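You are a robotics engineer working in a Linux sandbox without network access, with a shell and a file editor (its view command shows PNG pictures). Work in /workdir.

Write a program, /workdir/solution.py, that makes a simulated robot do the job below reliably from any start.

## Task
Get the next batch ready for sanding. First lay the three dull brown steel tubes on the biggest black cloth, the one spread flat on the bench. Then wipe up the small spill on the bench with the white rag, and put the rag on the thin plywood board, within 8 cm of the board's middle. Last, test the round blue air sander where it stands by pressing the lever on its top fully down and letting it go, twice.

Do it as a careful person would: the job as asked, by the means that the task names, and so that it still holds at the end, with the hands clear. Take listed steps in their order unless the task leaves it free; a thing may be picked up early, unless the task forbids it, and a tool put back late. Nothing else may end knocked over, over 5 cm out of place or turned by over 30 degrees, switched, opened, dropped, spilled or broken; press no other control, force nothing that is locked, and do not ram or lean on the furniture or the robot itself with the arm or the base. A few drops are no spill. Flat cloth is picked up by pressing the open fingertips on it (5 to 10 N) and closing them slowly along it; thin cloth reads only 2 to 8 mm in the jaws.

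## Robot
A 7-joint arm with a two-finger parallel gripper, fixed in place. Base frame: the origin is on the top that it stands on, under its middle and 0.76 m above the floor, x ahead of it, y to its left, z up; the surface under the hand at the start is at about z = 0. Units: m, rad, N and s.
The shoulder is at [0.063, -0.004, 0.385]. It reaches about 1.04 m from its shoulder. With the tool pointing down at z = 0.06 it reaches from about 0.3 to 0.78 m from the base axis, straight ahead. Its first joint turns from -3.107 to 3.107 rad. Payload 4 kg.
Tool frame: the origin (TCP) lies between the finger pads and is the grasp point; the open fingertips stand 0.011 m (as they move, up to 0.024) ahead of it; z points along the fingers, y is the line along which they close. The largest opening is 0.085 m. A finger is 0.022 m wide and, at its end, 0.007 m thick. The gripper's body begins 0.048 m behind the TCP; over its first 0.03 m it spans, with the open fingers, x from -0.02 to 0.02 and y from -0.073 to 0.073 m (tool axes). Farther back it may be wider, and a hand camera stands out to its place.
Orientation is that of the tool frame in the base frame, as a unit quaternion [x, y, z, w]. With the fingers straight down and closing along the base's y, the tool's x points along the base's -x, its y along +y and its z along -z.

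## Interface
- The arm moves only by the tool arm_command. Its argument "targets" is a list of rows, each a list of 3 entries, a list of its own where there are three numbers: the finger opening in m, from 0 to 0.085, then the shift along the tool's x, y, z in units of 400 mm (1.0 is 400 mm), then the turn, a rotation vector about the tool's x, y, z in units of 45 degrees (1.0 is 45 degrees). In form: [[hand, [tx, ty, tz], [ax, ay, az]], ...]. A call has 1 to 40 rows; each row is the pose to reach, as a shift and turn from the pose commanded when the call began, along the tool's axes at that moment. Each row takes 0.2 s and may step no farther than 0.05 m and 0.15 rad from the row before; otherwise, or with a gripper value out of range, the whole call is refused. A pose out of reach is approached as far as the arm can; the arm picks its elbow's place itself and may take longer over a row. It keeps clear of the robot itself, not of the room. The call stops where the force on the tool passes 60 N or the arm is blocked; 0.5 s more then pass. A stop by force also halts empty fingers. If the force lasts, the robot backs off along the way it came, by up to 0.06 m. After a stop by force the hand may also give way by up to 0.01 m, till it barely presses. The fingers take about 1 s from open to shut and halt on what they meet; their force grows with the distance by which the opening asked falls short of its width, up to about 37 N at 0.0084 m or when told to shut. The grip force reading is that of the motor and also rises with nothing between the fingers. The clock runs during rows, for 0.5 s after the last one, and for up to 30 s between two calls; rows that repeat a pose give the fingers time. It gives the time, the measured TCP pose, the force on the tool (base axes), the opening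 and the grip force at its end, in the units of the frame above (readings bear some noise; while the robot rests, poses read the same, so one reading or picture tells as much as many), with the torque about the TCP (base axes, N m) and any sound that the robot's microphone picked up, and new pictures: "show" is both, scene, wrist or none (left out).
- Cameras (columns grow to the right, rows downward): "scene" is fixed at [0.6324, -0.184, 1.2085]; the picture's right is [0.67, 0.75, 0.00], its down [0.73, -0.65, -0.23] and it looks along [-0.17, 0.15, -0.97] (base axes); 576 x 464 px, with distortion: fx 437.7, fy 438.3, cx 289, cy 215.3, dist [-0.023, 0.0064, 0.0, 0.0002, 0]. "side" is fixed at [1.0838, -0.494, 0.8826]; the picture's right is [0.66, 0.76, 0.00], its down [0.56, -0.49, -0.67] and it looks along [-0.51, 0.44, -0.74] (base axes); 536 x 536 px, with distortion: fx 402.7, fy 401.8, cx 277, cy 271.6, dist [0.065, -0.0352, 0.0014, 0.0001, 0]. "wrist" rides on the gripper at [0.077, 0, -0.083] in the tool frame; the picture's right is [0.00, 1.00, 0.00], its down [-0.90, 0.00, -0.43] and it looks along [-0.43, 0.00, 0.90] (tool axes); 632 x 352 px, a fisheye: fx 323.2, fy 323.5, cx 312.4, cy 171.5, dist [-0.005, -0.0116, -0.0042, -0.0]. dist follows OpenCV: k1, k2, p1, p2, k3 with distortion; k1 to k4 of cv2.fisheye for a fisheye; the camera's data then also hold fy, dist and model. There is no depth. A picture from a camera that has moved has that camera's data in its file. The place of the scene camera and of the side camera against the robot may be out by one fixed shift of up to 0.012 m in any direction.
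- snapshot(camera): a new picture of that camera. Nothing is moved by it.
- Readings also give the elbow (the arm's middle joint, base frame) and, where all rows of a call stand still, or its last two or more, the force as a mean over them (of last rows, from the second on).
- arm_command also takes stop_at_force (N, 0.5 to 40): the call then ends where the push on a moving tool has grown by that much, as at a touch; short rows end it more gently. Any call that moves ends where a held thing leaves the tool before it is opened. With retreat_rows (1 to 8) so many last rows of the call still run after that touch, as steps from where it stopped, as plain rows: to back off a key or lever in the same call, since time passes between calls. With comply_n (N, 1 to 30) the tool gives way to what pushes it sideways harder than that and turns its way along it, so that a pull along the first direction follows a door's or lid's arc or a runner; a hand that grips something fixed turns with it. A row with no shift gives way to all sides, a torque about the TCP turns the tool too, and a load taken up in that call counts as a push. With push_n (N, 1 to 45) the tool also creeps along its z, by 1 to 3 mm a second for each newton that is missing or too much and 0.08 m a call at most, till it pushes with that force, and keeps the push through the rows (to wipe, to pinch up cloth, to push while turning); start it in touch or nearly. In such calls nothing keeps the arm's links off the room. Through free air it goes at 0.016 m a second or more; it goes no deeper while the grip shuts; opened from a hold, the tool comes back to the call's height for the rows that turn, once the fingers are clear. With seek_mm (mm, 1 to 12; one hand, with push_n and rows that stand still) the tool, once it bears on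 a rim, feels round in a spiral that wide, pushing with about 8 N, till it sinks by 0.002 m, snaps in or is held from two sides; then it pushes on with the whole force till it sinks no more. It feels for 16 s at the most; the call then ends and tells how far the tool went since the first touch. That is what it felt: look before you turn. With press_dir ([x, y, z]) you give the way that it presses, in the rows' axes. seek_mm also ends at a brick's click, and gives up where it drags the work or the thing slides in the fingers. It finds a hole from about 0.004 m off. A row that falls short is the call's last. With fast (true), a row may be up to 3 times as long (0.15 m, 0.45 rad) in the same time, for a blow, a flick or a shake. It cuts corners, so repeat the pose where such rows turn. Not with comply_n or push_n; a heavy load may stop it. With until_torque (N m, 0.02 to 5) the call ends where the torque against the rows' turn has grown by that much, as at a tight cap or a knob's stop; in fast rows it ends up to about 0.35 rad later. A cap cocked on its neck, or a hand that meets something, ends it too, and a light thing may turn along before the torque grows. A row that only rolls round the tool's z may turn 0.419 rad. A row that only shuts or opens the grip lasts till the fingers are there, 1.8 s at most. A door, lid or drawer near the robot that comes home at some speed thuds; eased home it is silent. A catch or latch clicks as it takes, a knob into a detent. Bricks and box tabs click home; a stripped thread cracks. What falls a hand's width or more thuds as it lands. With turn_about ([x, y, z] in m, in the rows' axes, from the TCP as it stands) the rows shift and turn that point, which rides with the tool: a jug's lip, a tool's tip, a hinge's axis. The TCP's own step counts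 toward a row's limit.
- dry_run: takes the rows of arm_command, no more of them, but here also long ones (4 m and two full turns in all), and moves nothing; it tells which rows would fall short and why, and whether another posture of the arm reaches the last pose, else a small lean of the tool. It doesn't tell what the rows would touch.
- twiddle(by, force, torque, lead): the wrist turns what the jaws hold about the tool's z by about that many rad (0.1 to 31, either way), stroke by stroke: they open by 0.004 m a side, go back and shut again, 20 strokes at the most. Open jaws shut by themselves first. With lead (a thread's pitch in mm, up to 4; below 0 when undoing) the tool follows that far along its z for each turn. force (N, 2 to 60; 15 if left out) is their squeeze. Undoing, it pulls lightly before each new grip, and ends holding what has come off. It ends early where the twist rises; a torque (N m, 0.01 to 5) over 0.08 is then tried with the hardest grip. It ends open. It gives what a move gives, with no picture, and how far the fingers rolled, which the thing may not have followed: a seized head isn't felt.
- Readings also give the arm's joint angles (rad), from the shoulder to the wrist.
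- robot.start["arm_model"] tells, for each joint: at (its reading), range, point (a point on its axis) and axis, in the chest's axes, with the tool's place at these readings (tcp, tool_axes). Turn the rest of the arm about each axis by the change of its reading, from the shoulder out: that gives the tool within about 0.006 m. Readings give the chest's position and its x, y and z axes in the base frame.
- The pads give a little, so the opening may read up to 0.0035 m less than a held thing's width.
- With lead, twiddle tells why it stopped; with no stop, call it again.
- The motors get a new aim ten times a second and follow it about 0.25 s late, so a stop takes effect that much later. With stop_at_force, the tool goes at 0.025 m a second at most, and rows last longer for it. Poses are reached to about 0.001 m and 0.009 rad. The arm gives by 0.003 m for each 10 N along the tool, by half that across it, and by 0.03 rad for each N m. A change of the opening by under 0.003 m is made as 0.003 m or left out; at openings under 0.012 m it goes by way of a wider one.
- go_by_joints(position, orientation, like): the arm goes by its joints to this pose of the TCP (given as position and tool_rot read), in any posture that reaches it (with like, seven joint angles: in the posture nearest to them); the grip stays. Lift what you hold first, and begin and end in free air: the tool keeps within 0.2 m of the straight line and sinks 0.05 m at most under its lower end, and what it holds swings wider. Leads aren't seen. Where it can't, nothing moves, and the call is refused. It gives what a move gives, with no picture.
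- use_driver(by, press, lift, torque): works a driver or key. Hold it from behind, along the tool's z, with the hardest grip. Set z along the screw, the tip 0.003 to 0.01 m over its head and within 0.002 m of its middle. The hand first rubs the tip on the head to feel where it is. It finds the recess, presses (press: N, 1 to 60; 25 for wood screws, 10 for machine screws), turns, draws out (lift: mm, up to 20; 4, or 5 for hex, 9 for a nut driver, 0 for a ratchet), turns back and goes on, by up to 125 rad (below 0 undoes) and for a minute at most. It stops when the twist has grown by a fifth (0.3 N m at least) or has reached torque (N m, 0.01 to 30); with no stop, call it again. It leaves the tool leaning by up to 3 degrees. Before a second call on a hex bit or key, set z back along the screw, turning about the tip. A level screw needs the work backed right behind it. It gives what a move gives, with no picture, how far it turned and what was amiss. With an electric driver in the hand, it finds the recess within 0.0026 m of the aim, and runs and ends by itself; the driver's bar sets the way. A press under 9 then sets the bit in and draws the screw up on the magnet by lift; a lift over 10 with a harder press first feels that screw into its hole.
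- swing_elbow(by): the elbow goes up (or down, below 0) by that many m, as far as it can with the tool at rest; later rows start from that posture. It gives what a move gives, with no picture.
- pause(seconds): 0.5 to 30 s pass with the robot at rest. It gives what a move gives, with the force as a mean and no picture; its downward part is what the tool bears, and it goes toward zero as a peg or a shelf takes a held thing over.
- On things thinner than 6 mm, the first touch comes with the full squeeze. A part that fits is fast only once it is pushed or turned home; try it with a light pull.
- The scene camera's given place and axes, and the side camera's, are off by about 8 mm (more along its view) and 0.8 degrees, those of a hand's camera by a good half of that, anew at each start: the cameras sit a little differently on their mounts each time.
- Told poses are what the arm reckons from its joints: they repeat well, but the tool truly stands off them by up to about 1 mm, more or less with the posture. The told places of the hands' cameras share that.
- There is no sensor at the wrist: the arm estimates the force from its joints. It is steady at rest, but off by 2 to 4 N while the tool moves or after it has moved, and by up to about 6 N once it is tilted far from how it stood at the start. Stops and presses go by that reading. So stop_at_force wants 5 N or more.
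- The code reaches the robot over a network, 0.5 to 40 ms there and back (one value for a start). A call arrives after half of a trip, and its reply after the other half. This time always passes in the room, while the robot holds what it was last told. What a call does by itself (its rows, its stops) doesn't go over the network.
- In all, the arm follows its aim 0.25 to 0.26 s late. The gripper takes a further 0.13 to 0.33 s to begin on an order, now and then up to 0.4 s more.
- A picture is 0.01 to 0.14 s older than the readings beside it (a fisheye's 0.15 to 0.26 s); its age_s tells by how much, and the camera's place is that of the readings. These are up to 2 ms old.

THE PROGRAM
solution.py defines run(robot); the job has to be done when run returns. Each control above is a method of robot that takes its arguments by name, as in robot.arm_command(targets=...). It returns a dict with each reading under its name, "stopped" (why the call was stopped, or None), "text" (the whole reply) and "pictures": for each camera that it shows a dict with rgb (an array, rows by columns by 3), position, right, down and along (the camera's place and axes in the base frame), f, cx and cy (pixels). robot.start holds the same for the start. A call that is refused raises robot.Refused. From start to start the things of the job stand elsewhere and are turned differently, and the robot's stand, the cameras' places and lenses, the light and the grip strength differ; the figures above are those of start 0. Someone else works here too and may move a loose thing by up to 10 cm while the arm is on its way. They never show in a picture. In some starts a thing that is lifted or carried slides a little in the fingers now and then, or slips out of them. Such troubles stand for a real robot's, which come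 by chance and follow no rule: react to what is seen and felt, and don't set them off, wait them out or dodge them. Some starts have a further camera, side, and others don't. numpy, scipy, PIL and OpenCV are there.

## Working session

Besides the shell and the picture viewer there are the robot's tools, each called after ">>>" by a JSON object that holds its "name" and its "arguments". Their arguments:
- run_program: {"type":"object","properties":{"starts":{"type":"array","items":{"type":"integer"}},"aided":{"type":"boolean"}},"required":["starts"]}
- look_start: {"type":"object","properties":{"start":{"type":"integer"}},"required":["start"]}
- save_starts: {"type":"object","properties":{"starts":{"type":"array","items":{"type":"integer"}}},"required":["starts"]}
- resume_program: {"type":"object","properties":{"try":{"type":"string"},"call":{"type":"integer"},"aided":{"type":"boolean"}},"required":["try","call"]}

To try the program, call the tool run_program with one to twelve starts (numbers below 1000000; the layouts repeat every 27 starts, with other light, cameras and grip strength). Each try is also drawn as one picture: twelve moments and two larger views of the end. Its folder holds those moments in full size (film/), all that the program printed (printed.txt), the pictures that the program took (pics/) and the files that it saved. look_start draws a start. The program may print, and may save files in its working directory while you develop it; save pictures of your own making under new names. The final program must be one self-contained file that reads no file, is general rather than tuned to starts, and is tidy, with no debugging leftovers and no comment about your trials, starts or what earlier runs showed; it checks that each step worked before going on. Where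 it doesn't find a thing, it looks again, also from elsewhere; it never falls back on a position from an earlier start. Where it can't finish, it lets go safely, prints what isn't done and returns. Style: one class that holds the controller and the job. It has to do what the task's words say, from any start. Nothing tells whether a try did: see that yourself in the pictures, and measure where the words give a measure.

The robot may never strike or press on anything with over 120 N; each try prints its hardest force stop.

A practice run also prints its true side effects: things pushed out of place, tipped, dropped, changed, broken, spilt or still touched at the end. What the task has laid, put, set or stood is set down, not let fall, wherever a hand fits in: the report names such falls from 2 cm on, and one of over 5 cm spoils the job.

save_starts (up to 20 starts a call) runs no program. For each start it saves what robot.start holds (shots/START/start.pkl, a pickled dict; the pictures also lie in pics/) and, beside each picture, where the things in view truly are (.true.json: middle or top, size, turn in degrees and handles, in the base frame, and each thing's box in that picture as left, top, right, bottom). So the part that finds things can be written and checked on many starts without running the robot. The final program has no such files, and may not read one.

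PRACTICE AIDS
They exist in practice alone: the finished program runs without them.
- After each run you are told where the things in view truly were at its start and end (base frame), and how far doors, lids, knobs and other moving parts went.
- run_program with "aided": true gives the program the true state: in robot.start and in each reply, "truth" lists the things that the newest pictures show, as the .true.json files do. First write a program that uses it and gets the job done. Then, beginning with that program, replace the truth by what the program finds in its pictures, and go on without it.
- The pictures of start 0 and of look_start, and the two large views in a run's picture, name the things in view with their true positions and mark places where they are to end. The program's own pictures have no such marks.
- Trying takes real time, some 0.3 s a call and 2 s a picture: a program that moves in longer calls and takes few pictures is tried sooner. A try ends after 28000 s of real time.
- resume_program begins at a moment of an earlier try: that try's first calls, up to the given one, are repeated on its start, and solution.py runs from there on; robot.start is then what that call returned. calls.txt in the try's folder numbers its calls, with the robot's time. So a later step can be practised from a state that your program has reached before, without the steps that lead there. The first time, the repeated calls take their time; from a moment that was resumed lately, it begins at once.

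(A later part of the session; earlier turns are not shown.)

>>> {"name": "run_program", "arguments": {"starts": [44,45,46,47,48,49,50,51,52,53,54,55], "aided": true}}

```text
start 44: the program ran to its end; ended at 219 s after 130 calls; force stops 0; side effects: none; picture: runs/012_start44/film.png
truly, at the start (base frame, m): dull steel tube middle [0.877, 0.284, 0.007], turned -6.0 degrees; black work cloth middle [0.504, 0.367, 0.001], its own corners [[0.151, 0.59, 0.001], [0.205, 0.164, 0.001], [0.833, 0.24, 0.001], [0.825, 0.598, 0.001]], 100% lying open; dull steel tube middle [0.63, 0.03, 0.006], turned 0.0 degrees; dull steel tube middle [0.687, -0.02, 0.006], turned 0.0 degrees; white rag middle [0.378, 0.165, 0.011], its own corners [[0.221, 0.166, 0.002], [0.3, 0.107, 0.001], [0.552, 0.084, 0.001], [0.435, 0.269, 0.001]], 90% lying open; plywood offcut middle [0.802, -0.151, 0.005], turned -102.0 degrees; sander lever middle [0.28, -0.221, 0.107], turned to -11.0 degrees (shut -11.0, open 1.0); sanding block middle [0.45, -0.19, 0.015], turned -10.0 degrees
truly, at the end (base frame, m): dull steel tube middle [0.562, 0.44, 0.007], turned -10.0 degrees; black work cloth middle [0.506, 0.367, 0.001], its own corners [[0.151, 0.585, 0.001], [0.217, 0.163, 0.001], [0.833, 0.24, 0.001], [0.825, 0.598, 0.001]], 100% lying open; dull steel tube middle [0.577, 0.392, 0.007], turned -10.0 degrees; dull steel tube middle [0.515, 0.355, 0.007], turned -10.0 degrees; white rag middle [0.809, -0.157, 0.025], its own corners [[0.81, -0.138, 0.011], [0.826, -0.208, 0.011], [0.832, -0.254, 0.011], [0.806, -0.069, 0.008]], 39% lying open; plywood offcut middle [0.802, -0.151, 0.005], turned -102.0 degrees; sander lever middle [0.282, -0.223, 0.107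], turned to -11.0 degrees (shut -11.0, open 1.0); air sander middle [0.282, -0.236, 0.058], turned -90.0 degrees; sander pad middle [0.282, -0.212, 0.008], turned to 0.4 degrees (shut 0.0, open 360.0); used P240 sanding disc middle [0.282, -0.212, 0.0], turned -90.0 degrees; sanding block middle [0.45, -0.19, 0.015], turned -10.0 degrees; blow gun trigger middle [0.37, -0.416, 0.011], turned to -0.0 degrees (shut 0.0, open 15.0); blow gun middle [0.4, -0.396, 0.011], turned -90.0 degrees; black air hose middle [0.528, -0.484, 0.011]; pressure knob middle [0.636, -0.573, 0.218], turned to 210.0 degrees (shut 0.0, open 270.0)
truly, parts that move: sander lever turns from -11 (shut) to 1 (open) degrees: -11 at the start, -11 to 1 on the way, -11 at the end; red air valve turns from 90 (shut) to 0 (open) degrees: 0 at the start, 0 to 0 on the way, 0 at the end; pressure knob turns from 0 (shut) to 270 (open) degrees: 210 at the start, 210 to 210 on the way, 210 at the end; sander pad turns from 0 (shut) to 360 (open) degrees: -0 at the start, -1.4 to 5.4 on the way, 0.4 at the end; blow gun trigger turns from 0 (shut) to 15 (open) degrees: -0 at the start, -0 to -0 on the way, -0 at the end
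The job is done.

start 45: the program ran to its end; ended at 232 s after 142 calls; force stops 0; side effects: none; picture: runs/012_start45/film.png
truly, at the start (base frame, m): dull steel tube middle [0.868, 0.257, 0.007], turned 135.0 degrees; black work cloth middle [0.504, 0.367, 0.001], its own corners [[0.151, 0.59, 0.001], [0.205, 0.164, 0.001], [0.833, 0.24, 0.001], [0.825, 0.598, 0.001]], 100% lying open; dull steel tube middle [0.63, 0.03, 0.006], turned 0.0 degrees; dull steel tube middle [0.687, -0.02, 0.006], turned 0.0 degrees; white rag middle [0.378, 0.165, 0.011], its own corners [[0.221, 0.166, 0.002], [0.3, 0.107, 0.001], [0.552, 0.084, 0.001], [0.435, 0.269, 0.001]], 90% lying open; plywood offcut middle [0.817, -0.138, 0.005], turned 90.0 degrees; sander lever middle [0.28, -0.221, 0.107], turned to -11.0 degrees (shut -11.0, open 1.0); sanded steel tube middle [0.329, 0.537, 0.018], turned -13.0 degrees; sanded steel tube middle [0.334, 0.529, 0.007], turned -13.0 degrees; sanded steel tube middle [0.34, 0.548, 0.018], turned -13.0 degrees; sanded steel tube middle [0.34, 0.541, 0.007], turned -13.0 degrees; sanded steel tube middle [0.338, 0.562, 0.018], turned -13.0 degrees; sanded steel tube middle [0.348, 0.553, 0.007], turned -13.0 degrees; sanded steel tube middle [0.345, 0.581, 0.028], turned -13.0 degrees; sanded steel tube middle [0.34, 0.575, 0.017], turned -13.0 degrees; sanded steel tube middle [0.34, 0.588, 0.017], turned -13.0 degrees
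truly, at the end (base frame, m): dull steel tube middle [0.585, 0.429, 0.007], turned 170.0 degrees; black work cloth middle [0.505, 0.367, 0.001], its own corners [[0.151, 0.589, 0.001], [0.208, 0.163, 0.001], [0.833, 0.24, 0.001], [0.825, 0.598, 0.001]], 100% lying open; dull steel tube middle [0.565, 0.38, 0.007], turned -10.0 degrees; dull steel tube middle [0.54, 0.343, 0.007], turned -10.0 degrees; white rag middle [0.817, -0.122, 0.023], its own corners [[0.83, -0.089, 0.01], [0.788, -0.165, 0.01], [0.791, -0.215, 0.013], [0.881, -0.045, 0.008]], 44% lying open; plywood offcut middle [0.817, -0.138, 0.005], turned 90.0 degrees; sander lever middle [0.281, -0.223, 0.107], turned to -11.0 degrees (shut -11.0, open 1.0); air sander middle [0.281, -0.235, 0.058], turned -91.0 degrees; sander pad middle [0.281, -0.212, 0.008], turned to 1.6 degrees (shut 0.0, open 360.0); used P240 sanding disc middle [0.281, -0.212, 0.0], turned -90.0 degrees; sanding block middle [0.45, -0.192, 0.015], turned -8.0 degrees; blow gun trigger middle [0.37, -0.416, 0.011], turned to -0.0 degrees (shut 0.0, open 15.0); blow gun middle [0.4, -0.396, 0.011], turned -90.0 degrees; black air hose middle [0.528, -0.484, 0.011]; pressure knob middle [0.636, -0.573, 0.218], turned to 210.0 degrees (shut 0.0, open 270.0); red air valve middle [0.606, -0.62, 0.309], turned to 0.0 degrees (shut 90.0, open 0.0)
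truly, parts that move: sander lever turns from -11 (shut) to 1 (open) degrees: -11 at the start, -11 to 1 on the way, -11 at the end; red air valve turns from 90 (shut) to 0 (open) degrees: 0 at the start, 0 to 0 on the way, 0 at the end; pressure knob turns from 0 (shut) to 270 (open) degrees: 210 at the start, 210 to 210 on the way, 210 at the end; sander pad turns from 0 (shut) to 360 (open) degrees: -0 at the start, -0.1 to 4.5 on the way, 1.6 at the end; blow gun trigger turns from 0 (shut) to 15 (open) degrees: -0 at the start, -0 to -0 on the way, -0 at the end
The job is done.

start 46: the program ran to its end; ended at 230 s after 136 calls; force stops 0; side effects: none; picture: runs/012_start46/film.png
truly, at the start (base frame, m): dull steel tube middle [0.168, 0.254, 0.006], turned 15.0 degrees; black work cloth middle [0.267, -0.363, 0.001], its own corners [[0.36, -0.77, 0.001], [0.623, -0.431, 0.001], [0.125, -0.04, 0.001], [-0.123, -0.299, 0.001]], 100% lying open; dull steel tube middle [0.417, -0.035, 0.006], turned 135.0 degrees; dull steel tube middle [0.412, 0.04, 0.006], turned 135.0 degrees; white rag middle [0.5, -0.309, 0.011], its own corners [[0.61, -0.421, 0.002], [0.596, -0.323, 0.001], [0.435, -0.129, 0.001], [0.386, -0.342, 0.001]], 90% lying open; plywood offcut middle [0.566, 0.141, 0.005], turned 135.0 degrees; sander lever middle [0.842, -0.105, 0.107], turned to -11.0 degrees (shut -11.0, open 1.0); sanded steel tube middle [0.272, -0.607, 0.018], turned 122.0 degrees; sanded steel tube middle [0.274, -0.598, 0.007], turned 122.0 degrees; sanded steel tube middle [0.256, -0.606, 0.018], turned 122.0 degrees; sanded steel tube middle [0.261, -0.602, 0.007], turned 122.0 degrees; sanded steel tube middle [0.247, -0.604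, 0.007], turned 122.0 degrees; sanded steel tube middle [0.248, -0.618, 0.018], turned 122.0 degrees; sanded steel tube middle [0.229, -0.626, 0.028], turned 122.0 degrees; sanded steel tube middle [0.237, -0.625, 0.017], turned 122.0 degrees; sanded steel tube middle [0.227, -0.636, 0.017], turned 122.0 degrees
truly, at the end (base frame, m): dull steel tube middle [0.244, -0.288, 0.007], turned -40.0 degrees; black work cloth middle [0.267, -0.363, 0.001], its own corners [[0.36, -0.77, 0.001], [0.623, -0.43, 0.001], [0.125, -0.041, 0.001], [-0.122, -0.299, 0.001]], 100% lying open; dull steel tube middle [0.226, -0.331, 0.007], turned 140.0 degrees; dull steel tube middle [0.179, -0.355, 0.007], turned 140.0 degrees; white rag middle [0.578, 0.168, 0.022], its own corners [[0.525, 0.165, 0.01], [0.618, 0.151, 0.011], [0.674, 0.112, 0.007], [0.539, 0.251, 0.006]], 47% lying open; plywood offcut middle [0.566, 0.141, 0.005], turned 135.0 degrees; sander lever middle [0.847, -0.105, 0.107], turned to -11.0 degrees (shut -11.0, open 1.0); sanding block middle [0.701, -0.005, 0.015], turned 124.0 degrees; air sander middle [0.856, -0.096, 0.058], turned 45.0 degrees; sander pad middle [0.839, -0.113, 0.008], turned to 0.1 degrees (shut 0.0, open 360.0); used P240 sanding disc middle [0.839, -0.113, 0.0], turned 45.0 degrees; blow gun trigger middle [0.917, 0.096, 0.011], turned to -0.0 degrees (shut 0.0, open 15.0)
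truly, parts that move: sander lever turns from -11 (shut) to 1 (open) degrees: -11 at the start, -11 to 1 on the way, -11 at the end; sander pad turns from 0 (shut) to 360 (open) degrees: -0 at the start, -2.5 to 1.6 on the way, 0.1 at the end; pressure knob turns from 0 (shut) to 270 (open) degrees: 210 at the start, 210 to 210 on the way, 210 at the end; blow gun trigger turns from 0 (shut) to 15 (open) degrees: -0 at the start, -0 to -0 on the way, -0 at the end
The job is done.

start 47: the program ran to its end; ended at 216 s after 133 calls; force stops 0; side effects: none; picture: runs/012_start47/film.png
truly, at the start (base frame, m): dull steel tube middle [0.585, 0.651, 0.007], turned -97.0 degrees; black work cloth middle [0.273, 0.369, 0.001], its own corners [[-0.134, 0.276, 0.001], [0.205, 0.014, 0.001], [0.596, 0.512, 0.001], [0.337, 0.759, 0.001]], 100% lying open; dull steel tube middle [0.601, 0.219, 0.006], turned 45.0 degrees; dull steel tube middle [0.693, 0.238, 0.006], turned -139.0 degrees; white rag middle [0.327, 0.137, 0.011], its own corners [[0.216, 0.026, 0.002], [0.313, 0.041, 0.001], [0.507, 0.202, 0.001], [0.294, 0.25, 0.001]], 90% lying open; plywood offcut middle [0.778, 0.071, 0.005], turned 45.0 degrees; sander lever middle [0.531, -0.206, 0.107], turned to -11.0 degrees (shut -11.0, open 1.0)
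truly, at the end (base frame, m): dull steel tube middle [0.368, 0.429, 0.007], turned -130.0 degrees; black work cloth middle [0.273, 0.369, 0.001], its own corners [[-0.134, 0.276, 0.001], [0.208, 0.014, 0.001], [0.596, 0.511, 0.001], [0.337, 0.759, 0.001]], 100% lying open; dull steel tube middle [0.322, 0.442, 0.007], turned 50.0 degrees; dull steel tube middle [0.298, 0.49, 0.007], turned -130.0 degrees; white rag middle [0.801, 0.064, 0.028], its own corners [[0.857, 0.029, 0.014], [0.864, 0.052, 0.033], [0.831, 0.188, 0.005], [0.703, 0.036, 0.006]], 52% lying open; plywood offcut middle [0.778, 0.071, 0.005], turned 45.0 degrees; sander lever middle [0.533, -0.208, 0.107], turned to -11.0 degrees (shut -11.0, open 1.0); air sander middle [0.542, -0.217, 0.058], turned -48.0 degrees; sander pad middle [0.526, -0.2, 0.008], turned to 3.1 degrees (shut 0.0, open 360.0); used P240 sanding disc middle [0.526, -0.2, 0.0], turned -45.0 degrees; sanding block middle [0.638, -0.07, 0.015], turned 34.0 degrees; blow gun trigger middle [0.733, -0.28, 0.011], turned to -0.0 degrees (shut 0.0, open 15.0); blow gun middle [0.74, -0.244, 0.011], turned -45.0 degrees
truly, parts that move: sander lever turns from -11 (shut) to 1 (open) degrees: -11 at the start, -11 to 1 on the way, -11 at the end; sander pad turns from 0 (shut) to 360 (open) degrees: -0 at the start, -0 to 4.5 on the way, 3.1 at the end; pressure knob turns from 0 (shut) to 270 (open) degrees: 210 at the start, 210 to 210 on the way, 210 at the end; red air valve turns from 90 (shut) to 0 (open) degrees: 0 at the start, 0 to 0 on the way, 0 at the end; blow gun trigger turns from 0 (shut) to 15 (open) degrees: -0 at the start, -0 to -0 on the way, -0 at the end
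The job is done.

start 48: the program ran to its end; ended at 226 s after 143 calls; force stops 0; side effects: none; picture: runs/012_start48/film.png
truly, at the start (base frame, m): dull steel tube middle [0.161, 0.263, 0.006], turned -7.0 degrees; black work cloth middle [0.267, -0.363, 0.001], its own corners [[0.36, -0.77, 0.001], [0.623, -0.431, 0.001], [0.125, -0.04, 0.001], [-0.123, -0.299, 0.001]], 100% lying open; dull steel tube middle [0.417, -0.035, 0.006], turned 135.0 degrees; dull steel tube middle [0.427, 0.021, 0.006], turned -44.0 degrees; white rag middle [0.5, -0.309, 0.011], its own corners [[0.61, -0.421, 0.002], [0.596, -0.323, 0.001], [0.435, -0.129, 0.001], [0.386, -0.342, 0.001]], 90% lying open; plywood offcut middle [0.526, 0.102, 0.005], turned 45.0 degrees; sander lever middle [0.842, -0.105, 0.107], turned to -11.0 degrees (shut -11.0, open 1.0); sanded steel tube middle [0.272, -0.607, 0.018], turned 122.0 degrees; sanded steel tube middle [0.274, -0.598, 0.007], turned 122.0 degrees; sanded steel tube middle [0.256, -0.606, 0.018], turned 122.0 degrees; sanded steel tube middle [0.261, -0.602, 0.007], turned 122.0 degrees; sanded steel tube middle [0.247, -0.604, 0.007], turned 122.0 degrees; sanded steel tube middle [0.248, -0.618, 0.018], turned 122.0 degrees; sanded steel tube middle [0.229, -0.626, 0.028], turned 122.0 degrees; sanded steel tube middle [0.237, -0.625, 0.017], turned 122.0 degrees; sanded steel tube middle [0.231, -0.628, 0.007], turned 122.0 degrees
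truly, at the end (base frame, m): dull steel tube middle [0.297, -0.321, 0.007], turned -60.0 degrees; black work cloth middle [0.267, -0.363, 0.001], its own corners [[0.36, -0.77, 0.001], [0.623, -0.43, 0.001], [0.125, -0.04, 0.001], [-0.122, -0.299, 0.001]], 100% lying open; dull steel tube middle [0.258, -0.329, 0.007], turned 120.0 degrees; dull steel tube middle [0.223, -0.341, 0.007], turned -60.0 degrees; white rag middle [0.539, 0.072, 0.019], its own corners [[0.559, -0.07, 0.035], [0.608, 0.014, 0.019], [0.608, 0.195, 0.0], [0.45, 0.097, 0.009]], 76% lying open; plywood offcut middle [0.526, 0.102, 0.005], turned 45.0 degrees; sander lever middle [0.846, -0.106, 0.107], turned to -11.0 degrees (shut -11.0, open 1.0); sanding block middle [0.701, -0.006, 0.015], turned 125.0 degrees; air sander middle [0.856, -0.097, 0.058], turned 43.0 degrees; sander pad middle [0.838, -0.114, 0.008], turned to 2.9 degrees (shut 0.0, open 360.0); used P240 sanding disc middle [0.838, -0.114, 0.0], turned 45.0 degrees; blow gun trigger middle [0.917, 0.096, 0.011], turned to -0.0 degrees (shut 0.0, open 15.0)
truly, parts that move: sander lever turns from -11 (shut) to 1 (open) degrees: -11 at the start, -11 to 1 on the way, -11 at the end; sander pad turns from 0 (shut) to 360 (open) degrees: -0 at the start, -1.6 to 3 on the way, 2.9 at the end; pressure knob turns from 0 (shut) to 270 (open) degrees: 210 at the start, 210 to 210 on the way, 210 at the end; blow gun trigger turns from 0 (shut) to 15 (open) degrees: -0 at the start, -0 to -0 on the way, -0 at the end
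The job is done.

start 49: the program ran to its end; ended at 280 s after 182 calls; force stops 0; side effects: none; picture: runs/012_start49/film.png
truly, at the start (base frame, m): dull steel tube middle [0.161, 0.262, 0.006], turned 153.0 degrees; black work cloth middle [0.267, -0.363, 0.001], its own corners [[0.36, -0.77, 0.001], [0.623, -0.431, 0.001], [0.125, -0.04, 0.001], [-0.123, -0.299, 0.001]], 100% lying open; dull steel tube middle [0.417, -0.035, 0.006], turned 135.0 degrees; dull steel tube middle [0.412, 0.04, 0.006], turned 135.0 degrees; white rag middle [0.5, -0.309, 0.011], its own corners [[0.611, -0.421, 0.002], [0.596, -0.323, 0.001], [0.435, -0.129, 0.001], [0.386, -0.342, 0.001]], 90% lying open; plywood offcut middle [0.566, 0.141, 0.005], turned 135.0 degrees; sander lever middle [0.842, -0.105, 0.107], turned to -11.0 degrees (shut -11.0, open 1.0); sanding block middle [0.7, -0.007, 0.015], turned 125.0 degrees
truly, at the end (base frame, m): dull steel tube middle [0.209, -0.346, 0.007], turned 130.0 degrees; black work cloth middle [0.267, -0.363, 0.001], its own corners [[0.36, -0.77, 0.001], [0.623, -0.431, 0.001], [0.125, -0.04, 0.001], [-0.122, -0.299, 0.001]], 100% lying open; dull steel tube middle [0.214, -0.329, 0.007], turned 130.0 degrees; dull steel tube middle [0.249, -0.305, 0.007], turned 130.0 degrees; white rag middle [0.578, 0.166, 0.02], its own corners [[0.585, 0.225, 0.013], [0.583, 0.126, 0.01], [0.692, 0.123, 0.0], [0.538, 0.252, 0.007]], 54% lying open; plywood offcut middle [0.566, 0.141, 0.005], turned 135.0 degrees; sander lever middle [0.842, -0.105, 0.107], turned to -11.0 degrees (shut -11.0, open 1.0); sanding block middle [0.7, -0.007, 0.015], turned 125.0 degrees; air sander middle [0.851, -0.096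, 0.058], turned 45.0 degrees; sander pad middle [0.834, -0.113, 0.008], turned to -0.0 degrees (shut 0.0, open 360.0); used P240 sanding disc middle [0.834, -0.113, 0.0], turned 45.0 degrees; blow gun trigger middle [0.917, 0.096, 0.011], turned to -0.0 degrees (shut 0.0, open 15.0)
truly, parts that move: sander lever turns from -11 (shut) to 1 (open) degrees: -11 at the start, -11 to -11 on the way, -11 at the end; sander pad turns from 0 (shut) to 360 (open) degrees: -0 at the start, -0 to -0 on the way, -0 at the end; red air valve turns from 90 (shut) to 0 (open) degrees: 0 at the start, 0 to 0 on the way, 0 at the end; pressure knob turns from 0 (shut) to 270 (open) degrees: 210 at the start, 210 to 210 on the way, 210 at the end; blow gun trigger turns from 0 (shut) to 15 (open) degrees: -0 at the start, -0 to -0 on the way, -0 at the end
Not done: pressing the sander's lever twice

start 50: the program ran to its end; ended at 308 s after 188 calls; force stops 0; side effects: none; picture: runs/012_start50/film.png
truly, at the start (base frame, m): dull steel tube middle [0.906, 0.261, 0.006], turned 93.0 degrees; black work cloth middle [0.404, 0.318, 0.001], its own corners [[0.051, 0.54, 0.001], [0.105, 0.115, 0.001], [0.733, 0.19, 0.001], [0.725, 0.548, 0.001]], 100% lying open; dull steel tube middle [0.53, -0.02, 0.006], turned 0.0 degrees; dull steel tube middle [0.587, -0.07, 0.006], turned 0.0 degrees; white rag middle [0.278, 0.115, 0.011], its own corners [[0.121, 0.116, 0.002], [0.2, 0.057, 0.001], [0.452, 0.034, 0.001], [0.335, 0.219, 0.001]], 90% lying open; plywood offcut middle [0.556, -0.213, 0.005], turned -1.0 degrees; sander lever middle [0.18, -0.271, 0.107], turned to -11.0 degrees (shut -11.0, open 1.0); sanded steel tube middle [0.24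, 0.498, 0.018], turned -13.0 degrees; sanded steel tube middle [0.245, 0.531, 0.028], turned -13.0 degrees; sanded steel tube middle [0.229, 0.487, 0.018], turned -13.0 degrees; sanded steel tube middle [0.248, 0.503, 0.007], turned -13.0 degrees; sanded steel tube middle [0.238, 0.512, 0.018], turned -13.0 degrees; sanded steel tube middle [0.234, 0.479, 0.007], turned -13.0 degrees; sanded steel tube middle [0.24, 0.491, 0.007], turned -13.0 degrees; sanded steel tube middle [0.24, 0.525, 0.017], turned -13.0 degrees; sanded steel tube middle [0.24, 0.538, 0.017], turned -13.0 degrees
truly, at the end (base frame, m): dull steel tube middle [0.477, 0.38, 0.007], turned -10.0 degrees; black work cloth middle [0.404, 0.318, 0.001], its own corners [[0.051, 0.54, 0.001], [0.107, 0.114, 0.001], [0.732, 0.19, 0.001], [0.725, 0.548, 0.001]], 100% lying open; dull steel tube middle [0.458, 0.296, 0.007], turned -10.0 degrees; dull steel tube middle [0.481, 0.332, 0.007], turned -10.0 degrees; white rag middle [0.536, -0.221, 0.027], its own corners [[0.493, -0.202, 0.012], [0.502, -0.258, 0.014], [0.565, -0.332, 0.014], [0.589, -0.142, 0.009]], 48% lying open; plywood offcut middle [0.556, -0.213, 0.005], turned -1.0 degrees; sander lever middle [0.18, -0.273, 0.107], turned to -11.0 degrees (shut -11.0, open 1.0); air sander middle [0.18, -0.285, 0.058], turned -91.0 degrees; sander pad middle [0.18, -0.261, 0.008], turned to 1.0 degrees (shut 0.0, open 360.0); used P240 sanding disc middle [0.18, -0.261, 0.0], turned -90.0 degrees; blow gun trigger middle [0.27, -0.466, 0.011], turned to -0.0 degrees (shut 0.0, open 15.0); sanding block middle [0.35, -0.24, 0.015], turned -10.0 degrees; blow gun middle [0.3, -0.446, 0.011], turned -90.0 degrees; black air hose middle [0.428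, -0.534, 0.011]; pressure knob middle [0.536, -0.623, 0.218], turned to 210.0 degrees (shut 0.0, open 270.0); red air valve middle [0.506, -0.67, 0.309], turned to 0.0 degrees (shut 90.0, open 0.0)
truly, parts that move: sander lever turns from -11 (shut) to 1 (open) degrees: -11 at the start, -11 to 1 on the way, -11 at the end; red air valve turns from 90 (shut) to 0 (open) degrees: 0 at the start, 0 to 0 on the way, 0 at the end; pressure knob turns from 0 (shut) to 270 (open) degrees: 210 at the start, 210 to 210 on the way, 210 at the end; sander pad turns from 0 (shut) to 360 (open) degrees: -0 at the start, -0 to 7.9 on the way, 1 at the end; blow gun trigger turns from 0 (shut) to 15 (open) degrees: -0 at the start, -0 to -0 on the way, -0 at the end
The job is done.

start 51: the program ran to its end; ended at 251 s after 138 calls; force stops 0; side effects: none; picture: runs/012_start51/film.png
truly, at the start (base frame, m): dull steel tube middle [0.91, 0.097, 0.006], turned 142.0 degrees; black work cloth middle [0.404, 0.318, 0.001], its own corners [[0.051, 0.54, 0.001], [0.105, 0.115, 0.001], [0.733, 0.19, 0.001], [0.725, 0.548, 0.001]], 100% lying open; dull steel tube middle [0.53, -0.02, 0.006], turned 0.0 degrees; dull steel tube middle [0.587, -0.07, 0.006], turned 0.0 degrees; white rag middle [0.278, 0.115, 0.011], its own corners [[0.121, 0.116, 0.002], [0.2, 0.057, 0.001], [0.452, 0.034, 0.001], [0.335, 0.219, 0.001]], 90% lying open; plywood offcut middle [0.55, -0.25, 0.005], turned 0.0 degrees; sander lever middle [0.18, -0.271, 0.107], turned to -11.0 degrees (shut -11.0, open 1.0)
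truly, at the end (base frame, m): dull steel tube middle [0.499, 0.283, 0.007], turned 180.0 degrees; black work cloth middle [0.404, 0.318, 0.001], its own corners [[0.051, 0.54, 0.001], [0.107, 0.114, 0.001], [0.733, 0.19, 0.001], [0.725, 0.548, 0.001]], 100% lying open; dull steel tube middle [0.48, 0.332, 0.007], turned 0.0 degrees; dull steel tube middle [0.479, 0.38, 0.007], turned 0.0 degrees; white rag middle [0.558, -0.286, 0.022], its own corners [[0.583, -0.25, 0.012], [0.516, -0.311, 0.01], [0.428, -0.316, 0.001], [0.635, -0.316, 0.009]], 43% lying open; plywood offcut middle [0.55, -0.25, 0.005], turned 0.0 degrees; sander lever middle [0.18, -0.273, 0.107], turned to -11.0 degrees (shut -11.0, open 1.0); air sander middle [0.18, -0.286, 0.058], turned -90.0 degrees; sander pad middle [0.18, -0.262, 0.008], turned to 0.3 degrees (shut 0.0, open 360.0); used P240 sanding disc middle [0.18, -0.262, 0.0], turned -90.0 degrees; blow gun trigger middle [0.27, -0.466, 0.011], turned to -0.0 degrees (shut 0.0, open 15.0); sanding block middle [0.351, -0.25, 0.015], turned -5.0 degrees; blow gun middle [0.3, -0.446, 0.011], turned -90.0 degrees; black air hose middle [0.428, -0.534, 0.011]; pressure knob middle [0.536, -0.623, 0.218], turned to 210.0 degrees (shut 0.0, open 270.0); red air valve middle [0.506, -0.67, 0.309], turned to 0.0 degrees (shut 90.0, open 0.0)
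truly, parts that move: sander lever turns from -11 (shut) to 1 (open) degrees: -11 at the start, -11 to 1 on the way, -11 at the end; red air valve turns from 90 (shut) to 0 (open) degrees: 0 at the start, 0 to 0 on the way, 0 at the end; pressure knob turns from 0 (shut) to 270 (open) degrees: 210 at the start, 210 to 210 on the way, 210 at the end; sander pad turns from 0 (shut) to 360 (open) degrees: -0 at the start, -0.3 to 5.6 on the way, 0.3 at the end; blow gun trigger turns from 0 (shut) to 15 (open) degrees: -0 at the start, -0 to -0 on the way, -0 at the end
The job is done.

start 52: the program ran to its end; ended at 224 s after 128 calls; force stops 0; side effects: none; picture: runs/012_start52/film.png
truly, at the start (base frame, m): dull steel tube middle [0.898, 0.155, 0.006], turned -15.0 degrees; black work cloth middle [0.404, 0.318, 0.001], its own corners [[0.051, 0.54, 0.001], [0.105, 0.115, 0.001], [0.733, 0.19, 0.001], [0.725, 0.548, 0.001]], 100% lying open; dull steel tube middle [0.53, -0.02, 0.006], turned 0.0 degrees; dull steel tube middle [0.551, -0.107, 0.006], turned 0.0 degrees; white rag middle [0.278, 0.115, 0.011], its own corners [[0.121, 0.116, 0.002], [0.2, 0.057, 0.001], [0.452, 0.034, 0.001], [0.335, 0.219, 0.001]], 90% lying open; plywood offcut middle [0.55, -0.25, 0.005], turned 0.0 degrees; sander lever middle [0.18, -0.271, 0.107], turned to -11.0 degrees (shut -11.0, open 1.0); sanding block middle [0.35, -0.24, 0.015], turned -10.0 degrees; tube stand middle [0.71, -0.415, 0.038], turned -90.0 degrees; air sander middle [0.18, -0.284, 0.058], turned -90.0 degrees
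truly, at the end (base frame, m): dull steel tube middle [0.49, 0.379, 0.007], turned -10.0 degrees; black work cloth middle [0.406, 0.318, 0.001], its own corners [[0.051, 0.536, 0.001], [0.119, 0.114, 0.001], [0.733, 0.19, 0.001], [0.725, 0.548, 0.001]], 100% lying open; dull steel tube middle [0.468, 0.296, 0.007], turned -10.0 degrees; dull steel tube middle [0.49, 0.332, 0.007], turned -10.0 degrees; white rag middle [0.584, -0.246, 0.02], its own corners [[0.651, -0.239, 0.004], [0.557, -0.237, 0.009], [0.456, -0.311, 0.028], [0.657, -0.299, 0.009]], 60% lying open; plywood offcut middle [0.55, -0.25, 0.005], turned 0.0 degrees; sander lever middle [0.181, -0.273, 0.107], turned to -11.0 degrees (shut -11.0, open 1.0); air sander middle [0.18, -0.286, 0.058], turned -92.0 degrees; sander pad middle [0.181, -0.262, 0.008], turned to 1.9 degrees (shut 0.0, open 360.0); used P240 sanding disc middle [0.181, -0.262, 0.0], turned -90.0 degrees; blow gun trigger middle [0.27, -0.466, 0.011], turned to -0.0 degrees (shut 0.0, open 15.0); sanding block middle [0.348, -0.261, 0.015], turned -7.0 degrees; blow gun middle [0.3, -0.446, 0.011], turned -90.0 degrees; black air hose middle [0.428, -0.534, 0.011]; red air valve middle [0.506, -0.67, 0.309], turned to 0.0 degrees (shut 90.0, open 0.0); pressure knob middle [0.536, -0.623, 0.218], turned to 210.0 degrees (shut 0.0, open 270.0)
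truly, parts that move: sander lever turns from -11 (shut) to 1 (open) degrees: -11 at the start, -11 to 1 on the way, -11 at the end; red air valve turns from 90 (shut) to 0 (open) degrees: 0 at the start, 0 to 0 on the way, 0 at the end; pressure knob turns from 0 (shut) to 270 (open) degrees: 210 at the start, 210 to 210 on the way, 210 at the end; sander pad turns from 0 (shut) to 360 (open) degrees: -0 at the start, -0 to 5.7 on the way, 1.9 at the end; blow gun trigger turns from 0 (shut) to 15 (open) degrees: -0 at the start, -0 to -0 on the way, -0 at the end
The job is done.

start 53: the program ran to its end; ended at 244 s after 156 calls; force stops 0; side effects: none; picture: runs/012_start53/film.png
truly, at the start (base frame, m): dull steel tube middle [0.861, 0.276, 0.006], turned -66.0 degrees; black work cloth middle [0.404, 0.318, 0.001], its own corners [[0.051, 0.54, 0.001], [0.105, 0.115, 0.001], [0.733, 0.19, 0.001], [0.725, 0.548, 0.001]], 100% lying open; dull steel tube middle [0.617, -0.007, 0.006], turned 2.0 degrees; dull steel tube middle [0.587, -0.07, 0.006], turned 0.0 degrees; white rag middle [0.278, 0.115, 0.011], its own corners [[0.121, 0.116, 0.002], [0.2, 0.057, 0.001], [0.452, 0.034, 0.001], [0.335, 0.219, 0.001]], 90% lying open; plywood offcut middle [0.599, -0.212, 0.005], turned -91.0 degrees; sander lever middle [0.18, -0.271, 0.107], turned to -11.0 degrees (shut -11.0, open 1.0); pressure knob middle [0.536, -0.623, 0.218], turned to 210.0 degrees (shut 0.0, open 270.0); sanding block middle [0.35, -0.24, 0.015], turned -10.0 degrees; black air hose middle [0.428, -0.534, 0.011]; red air valve middle [0.506, -0.67, 0.309], turned to 0.0 degrees (shut 90.0, open 0.0); blow gun middle [0.3, -0.446, 0.011], turned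 -90.0 degrees; blow gun trigger middle [0.27, -0.466, 0.011], turned to -0.0 degrees (shut 0.0, open 15.0); air sander middle [0.18, -0.284, 0.058], turned -90.0 degrees; tube stand middle [0.71, -0.415, 0.038], turned -90.0 degrees; sander pad middle [0.18, -0.26, 0.008], turned to -0.0 degrees (shut 0.0, open 360.0)
truly, at the end (base frame, m): dull steel tube middle [0.504, 0.379, 0.007], turned 170.0 degrees; black work cloth middle [0.404, 0.318, 0.001], its own corners [[0.051, 0.54, 0.001], [0.105, 0.114, 0.001], [0.729, 0.191, 0.001], [0.725, 0.548, 0.001]], 100% lying open; dull steel tube middle [0.493, 0.283, 0.007], turned -10.0 degrees; dull steel tube middle [0.48, 0.331, 0.007], turned -10.0 degrees; white rag middle [0.573, -0.215, 0.018], its own corners [[0.432, -0.185, 0.014], [0.5, -0.257, 0.011], [0.665, -0.345, 0.011], [0.657, -0.133, 0.011]], 76% lying open; plywood offcut middle [0.599, -0.212, 0.005], turned -91.0 degrees; sander lever middle [0.18, -0.273, 0.107], turned to -11.0 degrees (shut -11.0, open 1.0); air sander middle [0.18, -0.286, 0.058], turned -91.0 degrees; sander pad middle [0.181, -0.262, 0.008], turned to 0.9 degrees (shut 0.0, open 360.0); used P240 sanding disc middle [0.181, -0.262, 0.0], turned -90.0 degrees; blow gun trigger middle [0.27, -0.466, 0.011], turned to -0.0 degrees (shut 0.0, open 15.0); sanding block middle [0.351, -0.245, 0.015], turned -9.0 degrees; blow gun middle [0.3, -0.446, 0.011], turned -90.0 degrees; black air hose middle [0.428, -0.534, 0.011]; pressure knob middle [0.536, -0.623, 0.218], turned to 210.0 degrees (shut 0.0, open 270.0)
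truly, parts that move: sander lever turns from -11 (shut) to 1 (open) degrees: -11 at the start, -11 to 1 on the way, -11 at the end; pressure knob turns from 0 (shut) to 270 (open) degrees: 210 at the start, 210 to 210 on the way, 210 at the end; red air valve turns from 90 (shut) to 0 (open) degrees: 0 at the start, 0 to 0 on the way, 0 at the end; blow gun trigger turns from 0 (shut) to 15 (open) degrees: -0 at the start, -0 to -0 on the way, -0 at the end; sander pad turns from 0 (shut) to 360 (open) degrees: -0 at the start, -0.1 to 1.7 on the way, 0.9 at the end
The job is done.

start 54: the program ran to its end; ended at 261 s after 154 calls; force stops 0; side effects: none; picture: runs/012_start54/film.png
truly, at the start (base frame, m): dull steel tube middle [0.922, 0.215, 0.006], turned 129.0 degrees; black work cloth middle [0.404, 0.318, 0.001], its own corners [[0.051, 0.54, 0.001], [0.105, 0.115, 0.001], [0.733, 0.19, 0.001], [0.725, 0.548, 0.001]], 100% lying open; dull steel tube middle [0.518, -0.081, 0.006], turned -87.0 degrees; dull steel tube middle [0.704, -0.077, 0.006], turned 1.0 degrees; white rag middle [0.278, 0.115, 0.011], its own corners [[0.121, 0.116, 0.002], [0.2, 0.057, 0.001], [0.452, 0.034, 0.001], [0.335, 0.219, 0.001]], 90% lying open; plywood offcut middle [0.686, -0.212, 0.005], turned 85.0 degrees; sander lever middle [0.18, -0.271, 0.107], turned to -11.0 degrees (shut -11.0, open 1.0); sanding block middle [0.35, -0.24, 0.015], turned -10.0 degrees; tube stand middle [0.71, -0.415, 0.038], turned -90.0 degrees; air sander middle [0.18, -0.284, 0.058], turned -90.0 degrees; black air hose middle [0.428, -0.534, 0.011]; pressure knob middle [0.536, -0.623, 0.218], turned to 210.0 degrees (shut 0.0, open 270.0)
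truly, at the end (base frame, m): dull steel tube middle [0.508, 0.285, 0.007], turned -170.0 degrees; black work cloth middle [0.404, 0.318, 0.001], its own corners [[0.051, 0.54, 0.001], [0.105, 0.114, 0.001], [0.733, 0.19, 0.001], [0.725, 0.548, 0.001]], 100% lying open; dull steel tube middle [0.473, 0.333, 0.007], turned -170.0 degrees; dull steel tube middle [0.482, 0.381, 0.007], turned 10.0 degrees; white rag middle [0.672, -0.2, 0.023], its own corners [[0.567, -0.169, 0.012], [0.636, -0.24, 0.013], [0.773, -0.324, 0.011], [0.731, -0.113, 0.009]], 62% lying open; plywood offcut middle [0.686, -0.212, 0.005], turned 85.0 degrees; sander lever middle [0.18, -0.273, 0.107], turned to -11.0 degrees (shut -11.0, open 1.0); air sander middle [0.18, -0.286, 0.058], turned -91.0 degrees; sander pad middle [0.181, -0.262, 0.008], turned to 1.8 degrees (shut 0.0, open 360.0); used P240 sanding disc middle [0.181, -0.262, 0.0], turned -90.0 degrees; blow gun trigger middle [0.27, -0.466, 0.011], turned to -0.0 degrees (shut 0.0, open 15.0); sanding block middle [0.35, -0.242, 0.015], turned -9.0 degrees; blow gun middle [0.3, -0.446, 0.011], turned -90.0 degrees; black air hose middle [0.428, -0.534, 0.011]; pressure knob middle [0.536, -0.623, 0.218], turned to 210.0 degrees (shut 0.0, open 270.0); red air valve middle [0.506, -0.67, 0.309], turned to 0.0 degrees (shut 90.0, open 0.0)
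truly, parts that move: sander lever turns from -11 (shut) to 1 (open) degrees: -11 at the start, -11 to 1 on the way, -11 at the end; pressure knob turns from 0 (shut) to 270 (open) degrees: 210 at the start, 210 to 210 on the way, 210 at the end; red air valve turns from 90 (shut) to 0 (open) degrees: 0 at the start, 0 to 0 on the way, 0 at the end; sander pad turns from 0 (shut) to 360 (open) degrees: -0 at the start, -0 to 7.2 on the way, 1.8 at the end; blow gun trigger turns from 0 (shut) to 15 (open) degrees: -0 at the start, -0 to -0 on the way, -0 at the end
The job is done.

start 55: the program ran to its end; ended at 256 s after 167 calls; force stops 0; side effects: none; picture: runs/012_start55/film.png
truly, at the start (base frame, m): dull steel tube middle [0.905, 0.129, 0.006], turned -92.0 degrees; black work cloth middle [0.504, 0.317, 0.001], its own corners [[0.151, 0.54, 0.001], [0.205, 0.114, 0.001], [0.833, 0.19, 0.001], [0.825, 0.548, 0.001]], 100% lying open; dull steel tube middle [0.717, 0.011, 0.006], turned 3.0 degrees; dull steel tube middle [0.687, -0.07, 0.006], turned 0.0 degrees; white rag middle [0.378, 0.115, 0.011], its own corners [[0.221, 0.116, 0.002], [0.3, 0.057, 0.001], [0.552, 0.034, 0.001], [0.435, 0.219, 0.001]], 90% lying open; plywood offcut middle [0.801, -0.212, 0.005], turned 96.0 degrees; sander lever middle [0.28, -0.271, 0.107], turned to -11.0 degrees (shut -11.0, open 1.0); sanding block middle [0.45, -0.24, 0.015], turned -10.0 degrees
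truly, at the end (base frame, m): dull steel tube middle [0.585, 0.38, 0.007], turned 170.0 degrees; black work cloth middle [0.504, 0.317, 0.001], its own corners [[0.151, 0.54, 0.001], [0.206, 0.114, 0.001], [0.833, 0.19, 0.001], [0.825, 0.548, 0.001]], 100% lying open; dull steel tube middle [0.544, 0.296, 0.007], turned -10.0 degrees; dull steel tube middle [0.569, 0.333, 0.007], turned -10.0 degrees; white rag middle [0.821, -0.196, 0.022], its own corners [[0.87, -0.164, 0.009], [0.824, -0.244, 0.012], [0.829, -0.287, 0.009], [0.857, -0.111, 0.007]], 51% lying open; plywood offcut middle [0.801, -0.212, 0.005], turned 96.0 degrees; sander lever middle [0.281, -0.273, 0.107], turned to -11.0 degrees (shut -11.0, open 1.0); air sander middle [0.281, -0.286, 0.058], turned -92.0 degrees; sander pad middle [0.281, -0.262, 0.008], turned to 2.5 degrees (shut 0.0, open 360.0); used P240 sanding disc middle [0.281, -0.262, 0.0], turned -90.0 degrees; sanding block middle [0.451, -0.248, 0.015], turned -8.0 degrees; blow gun trigger middle [0.37, -0.466, 0.011], turned to -0.0 degrees (shut 0.0, open 15.0); blow gun middle [0.4, -0.446, 0.011], turned -90.0 degrees
truly, parts that move: sander lever turns from -11 (shut) to 1 (open) degrees: -11 at the start, -11 to 1 on the way, -11 at the end; red air valve turns from 90 (shut) to 0 (open) degrees: 0 at the start, 0 to 0 on the way, 0 at the end; pressure knob turns from 0 (shut) to 270 (open) degrees: 210 at the start, 210 to 210 on the way, 210 at the end; sander pad turns from 0 (shut) to 360 (open) degrees: -0 at the start, -0 to 5.2 on the way, 2.5 at the end; blow gun trigger turns from 0 (shut) to 15 (open) degrees: -0 at the start, -0 to -0 on the way, -0 at the end
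The job is done.
```

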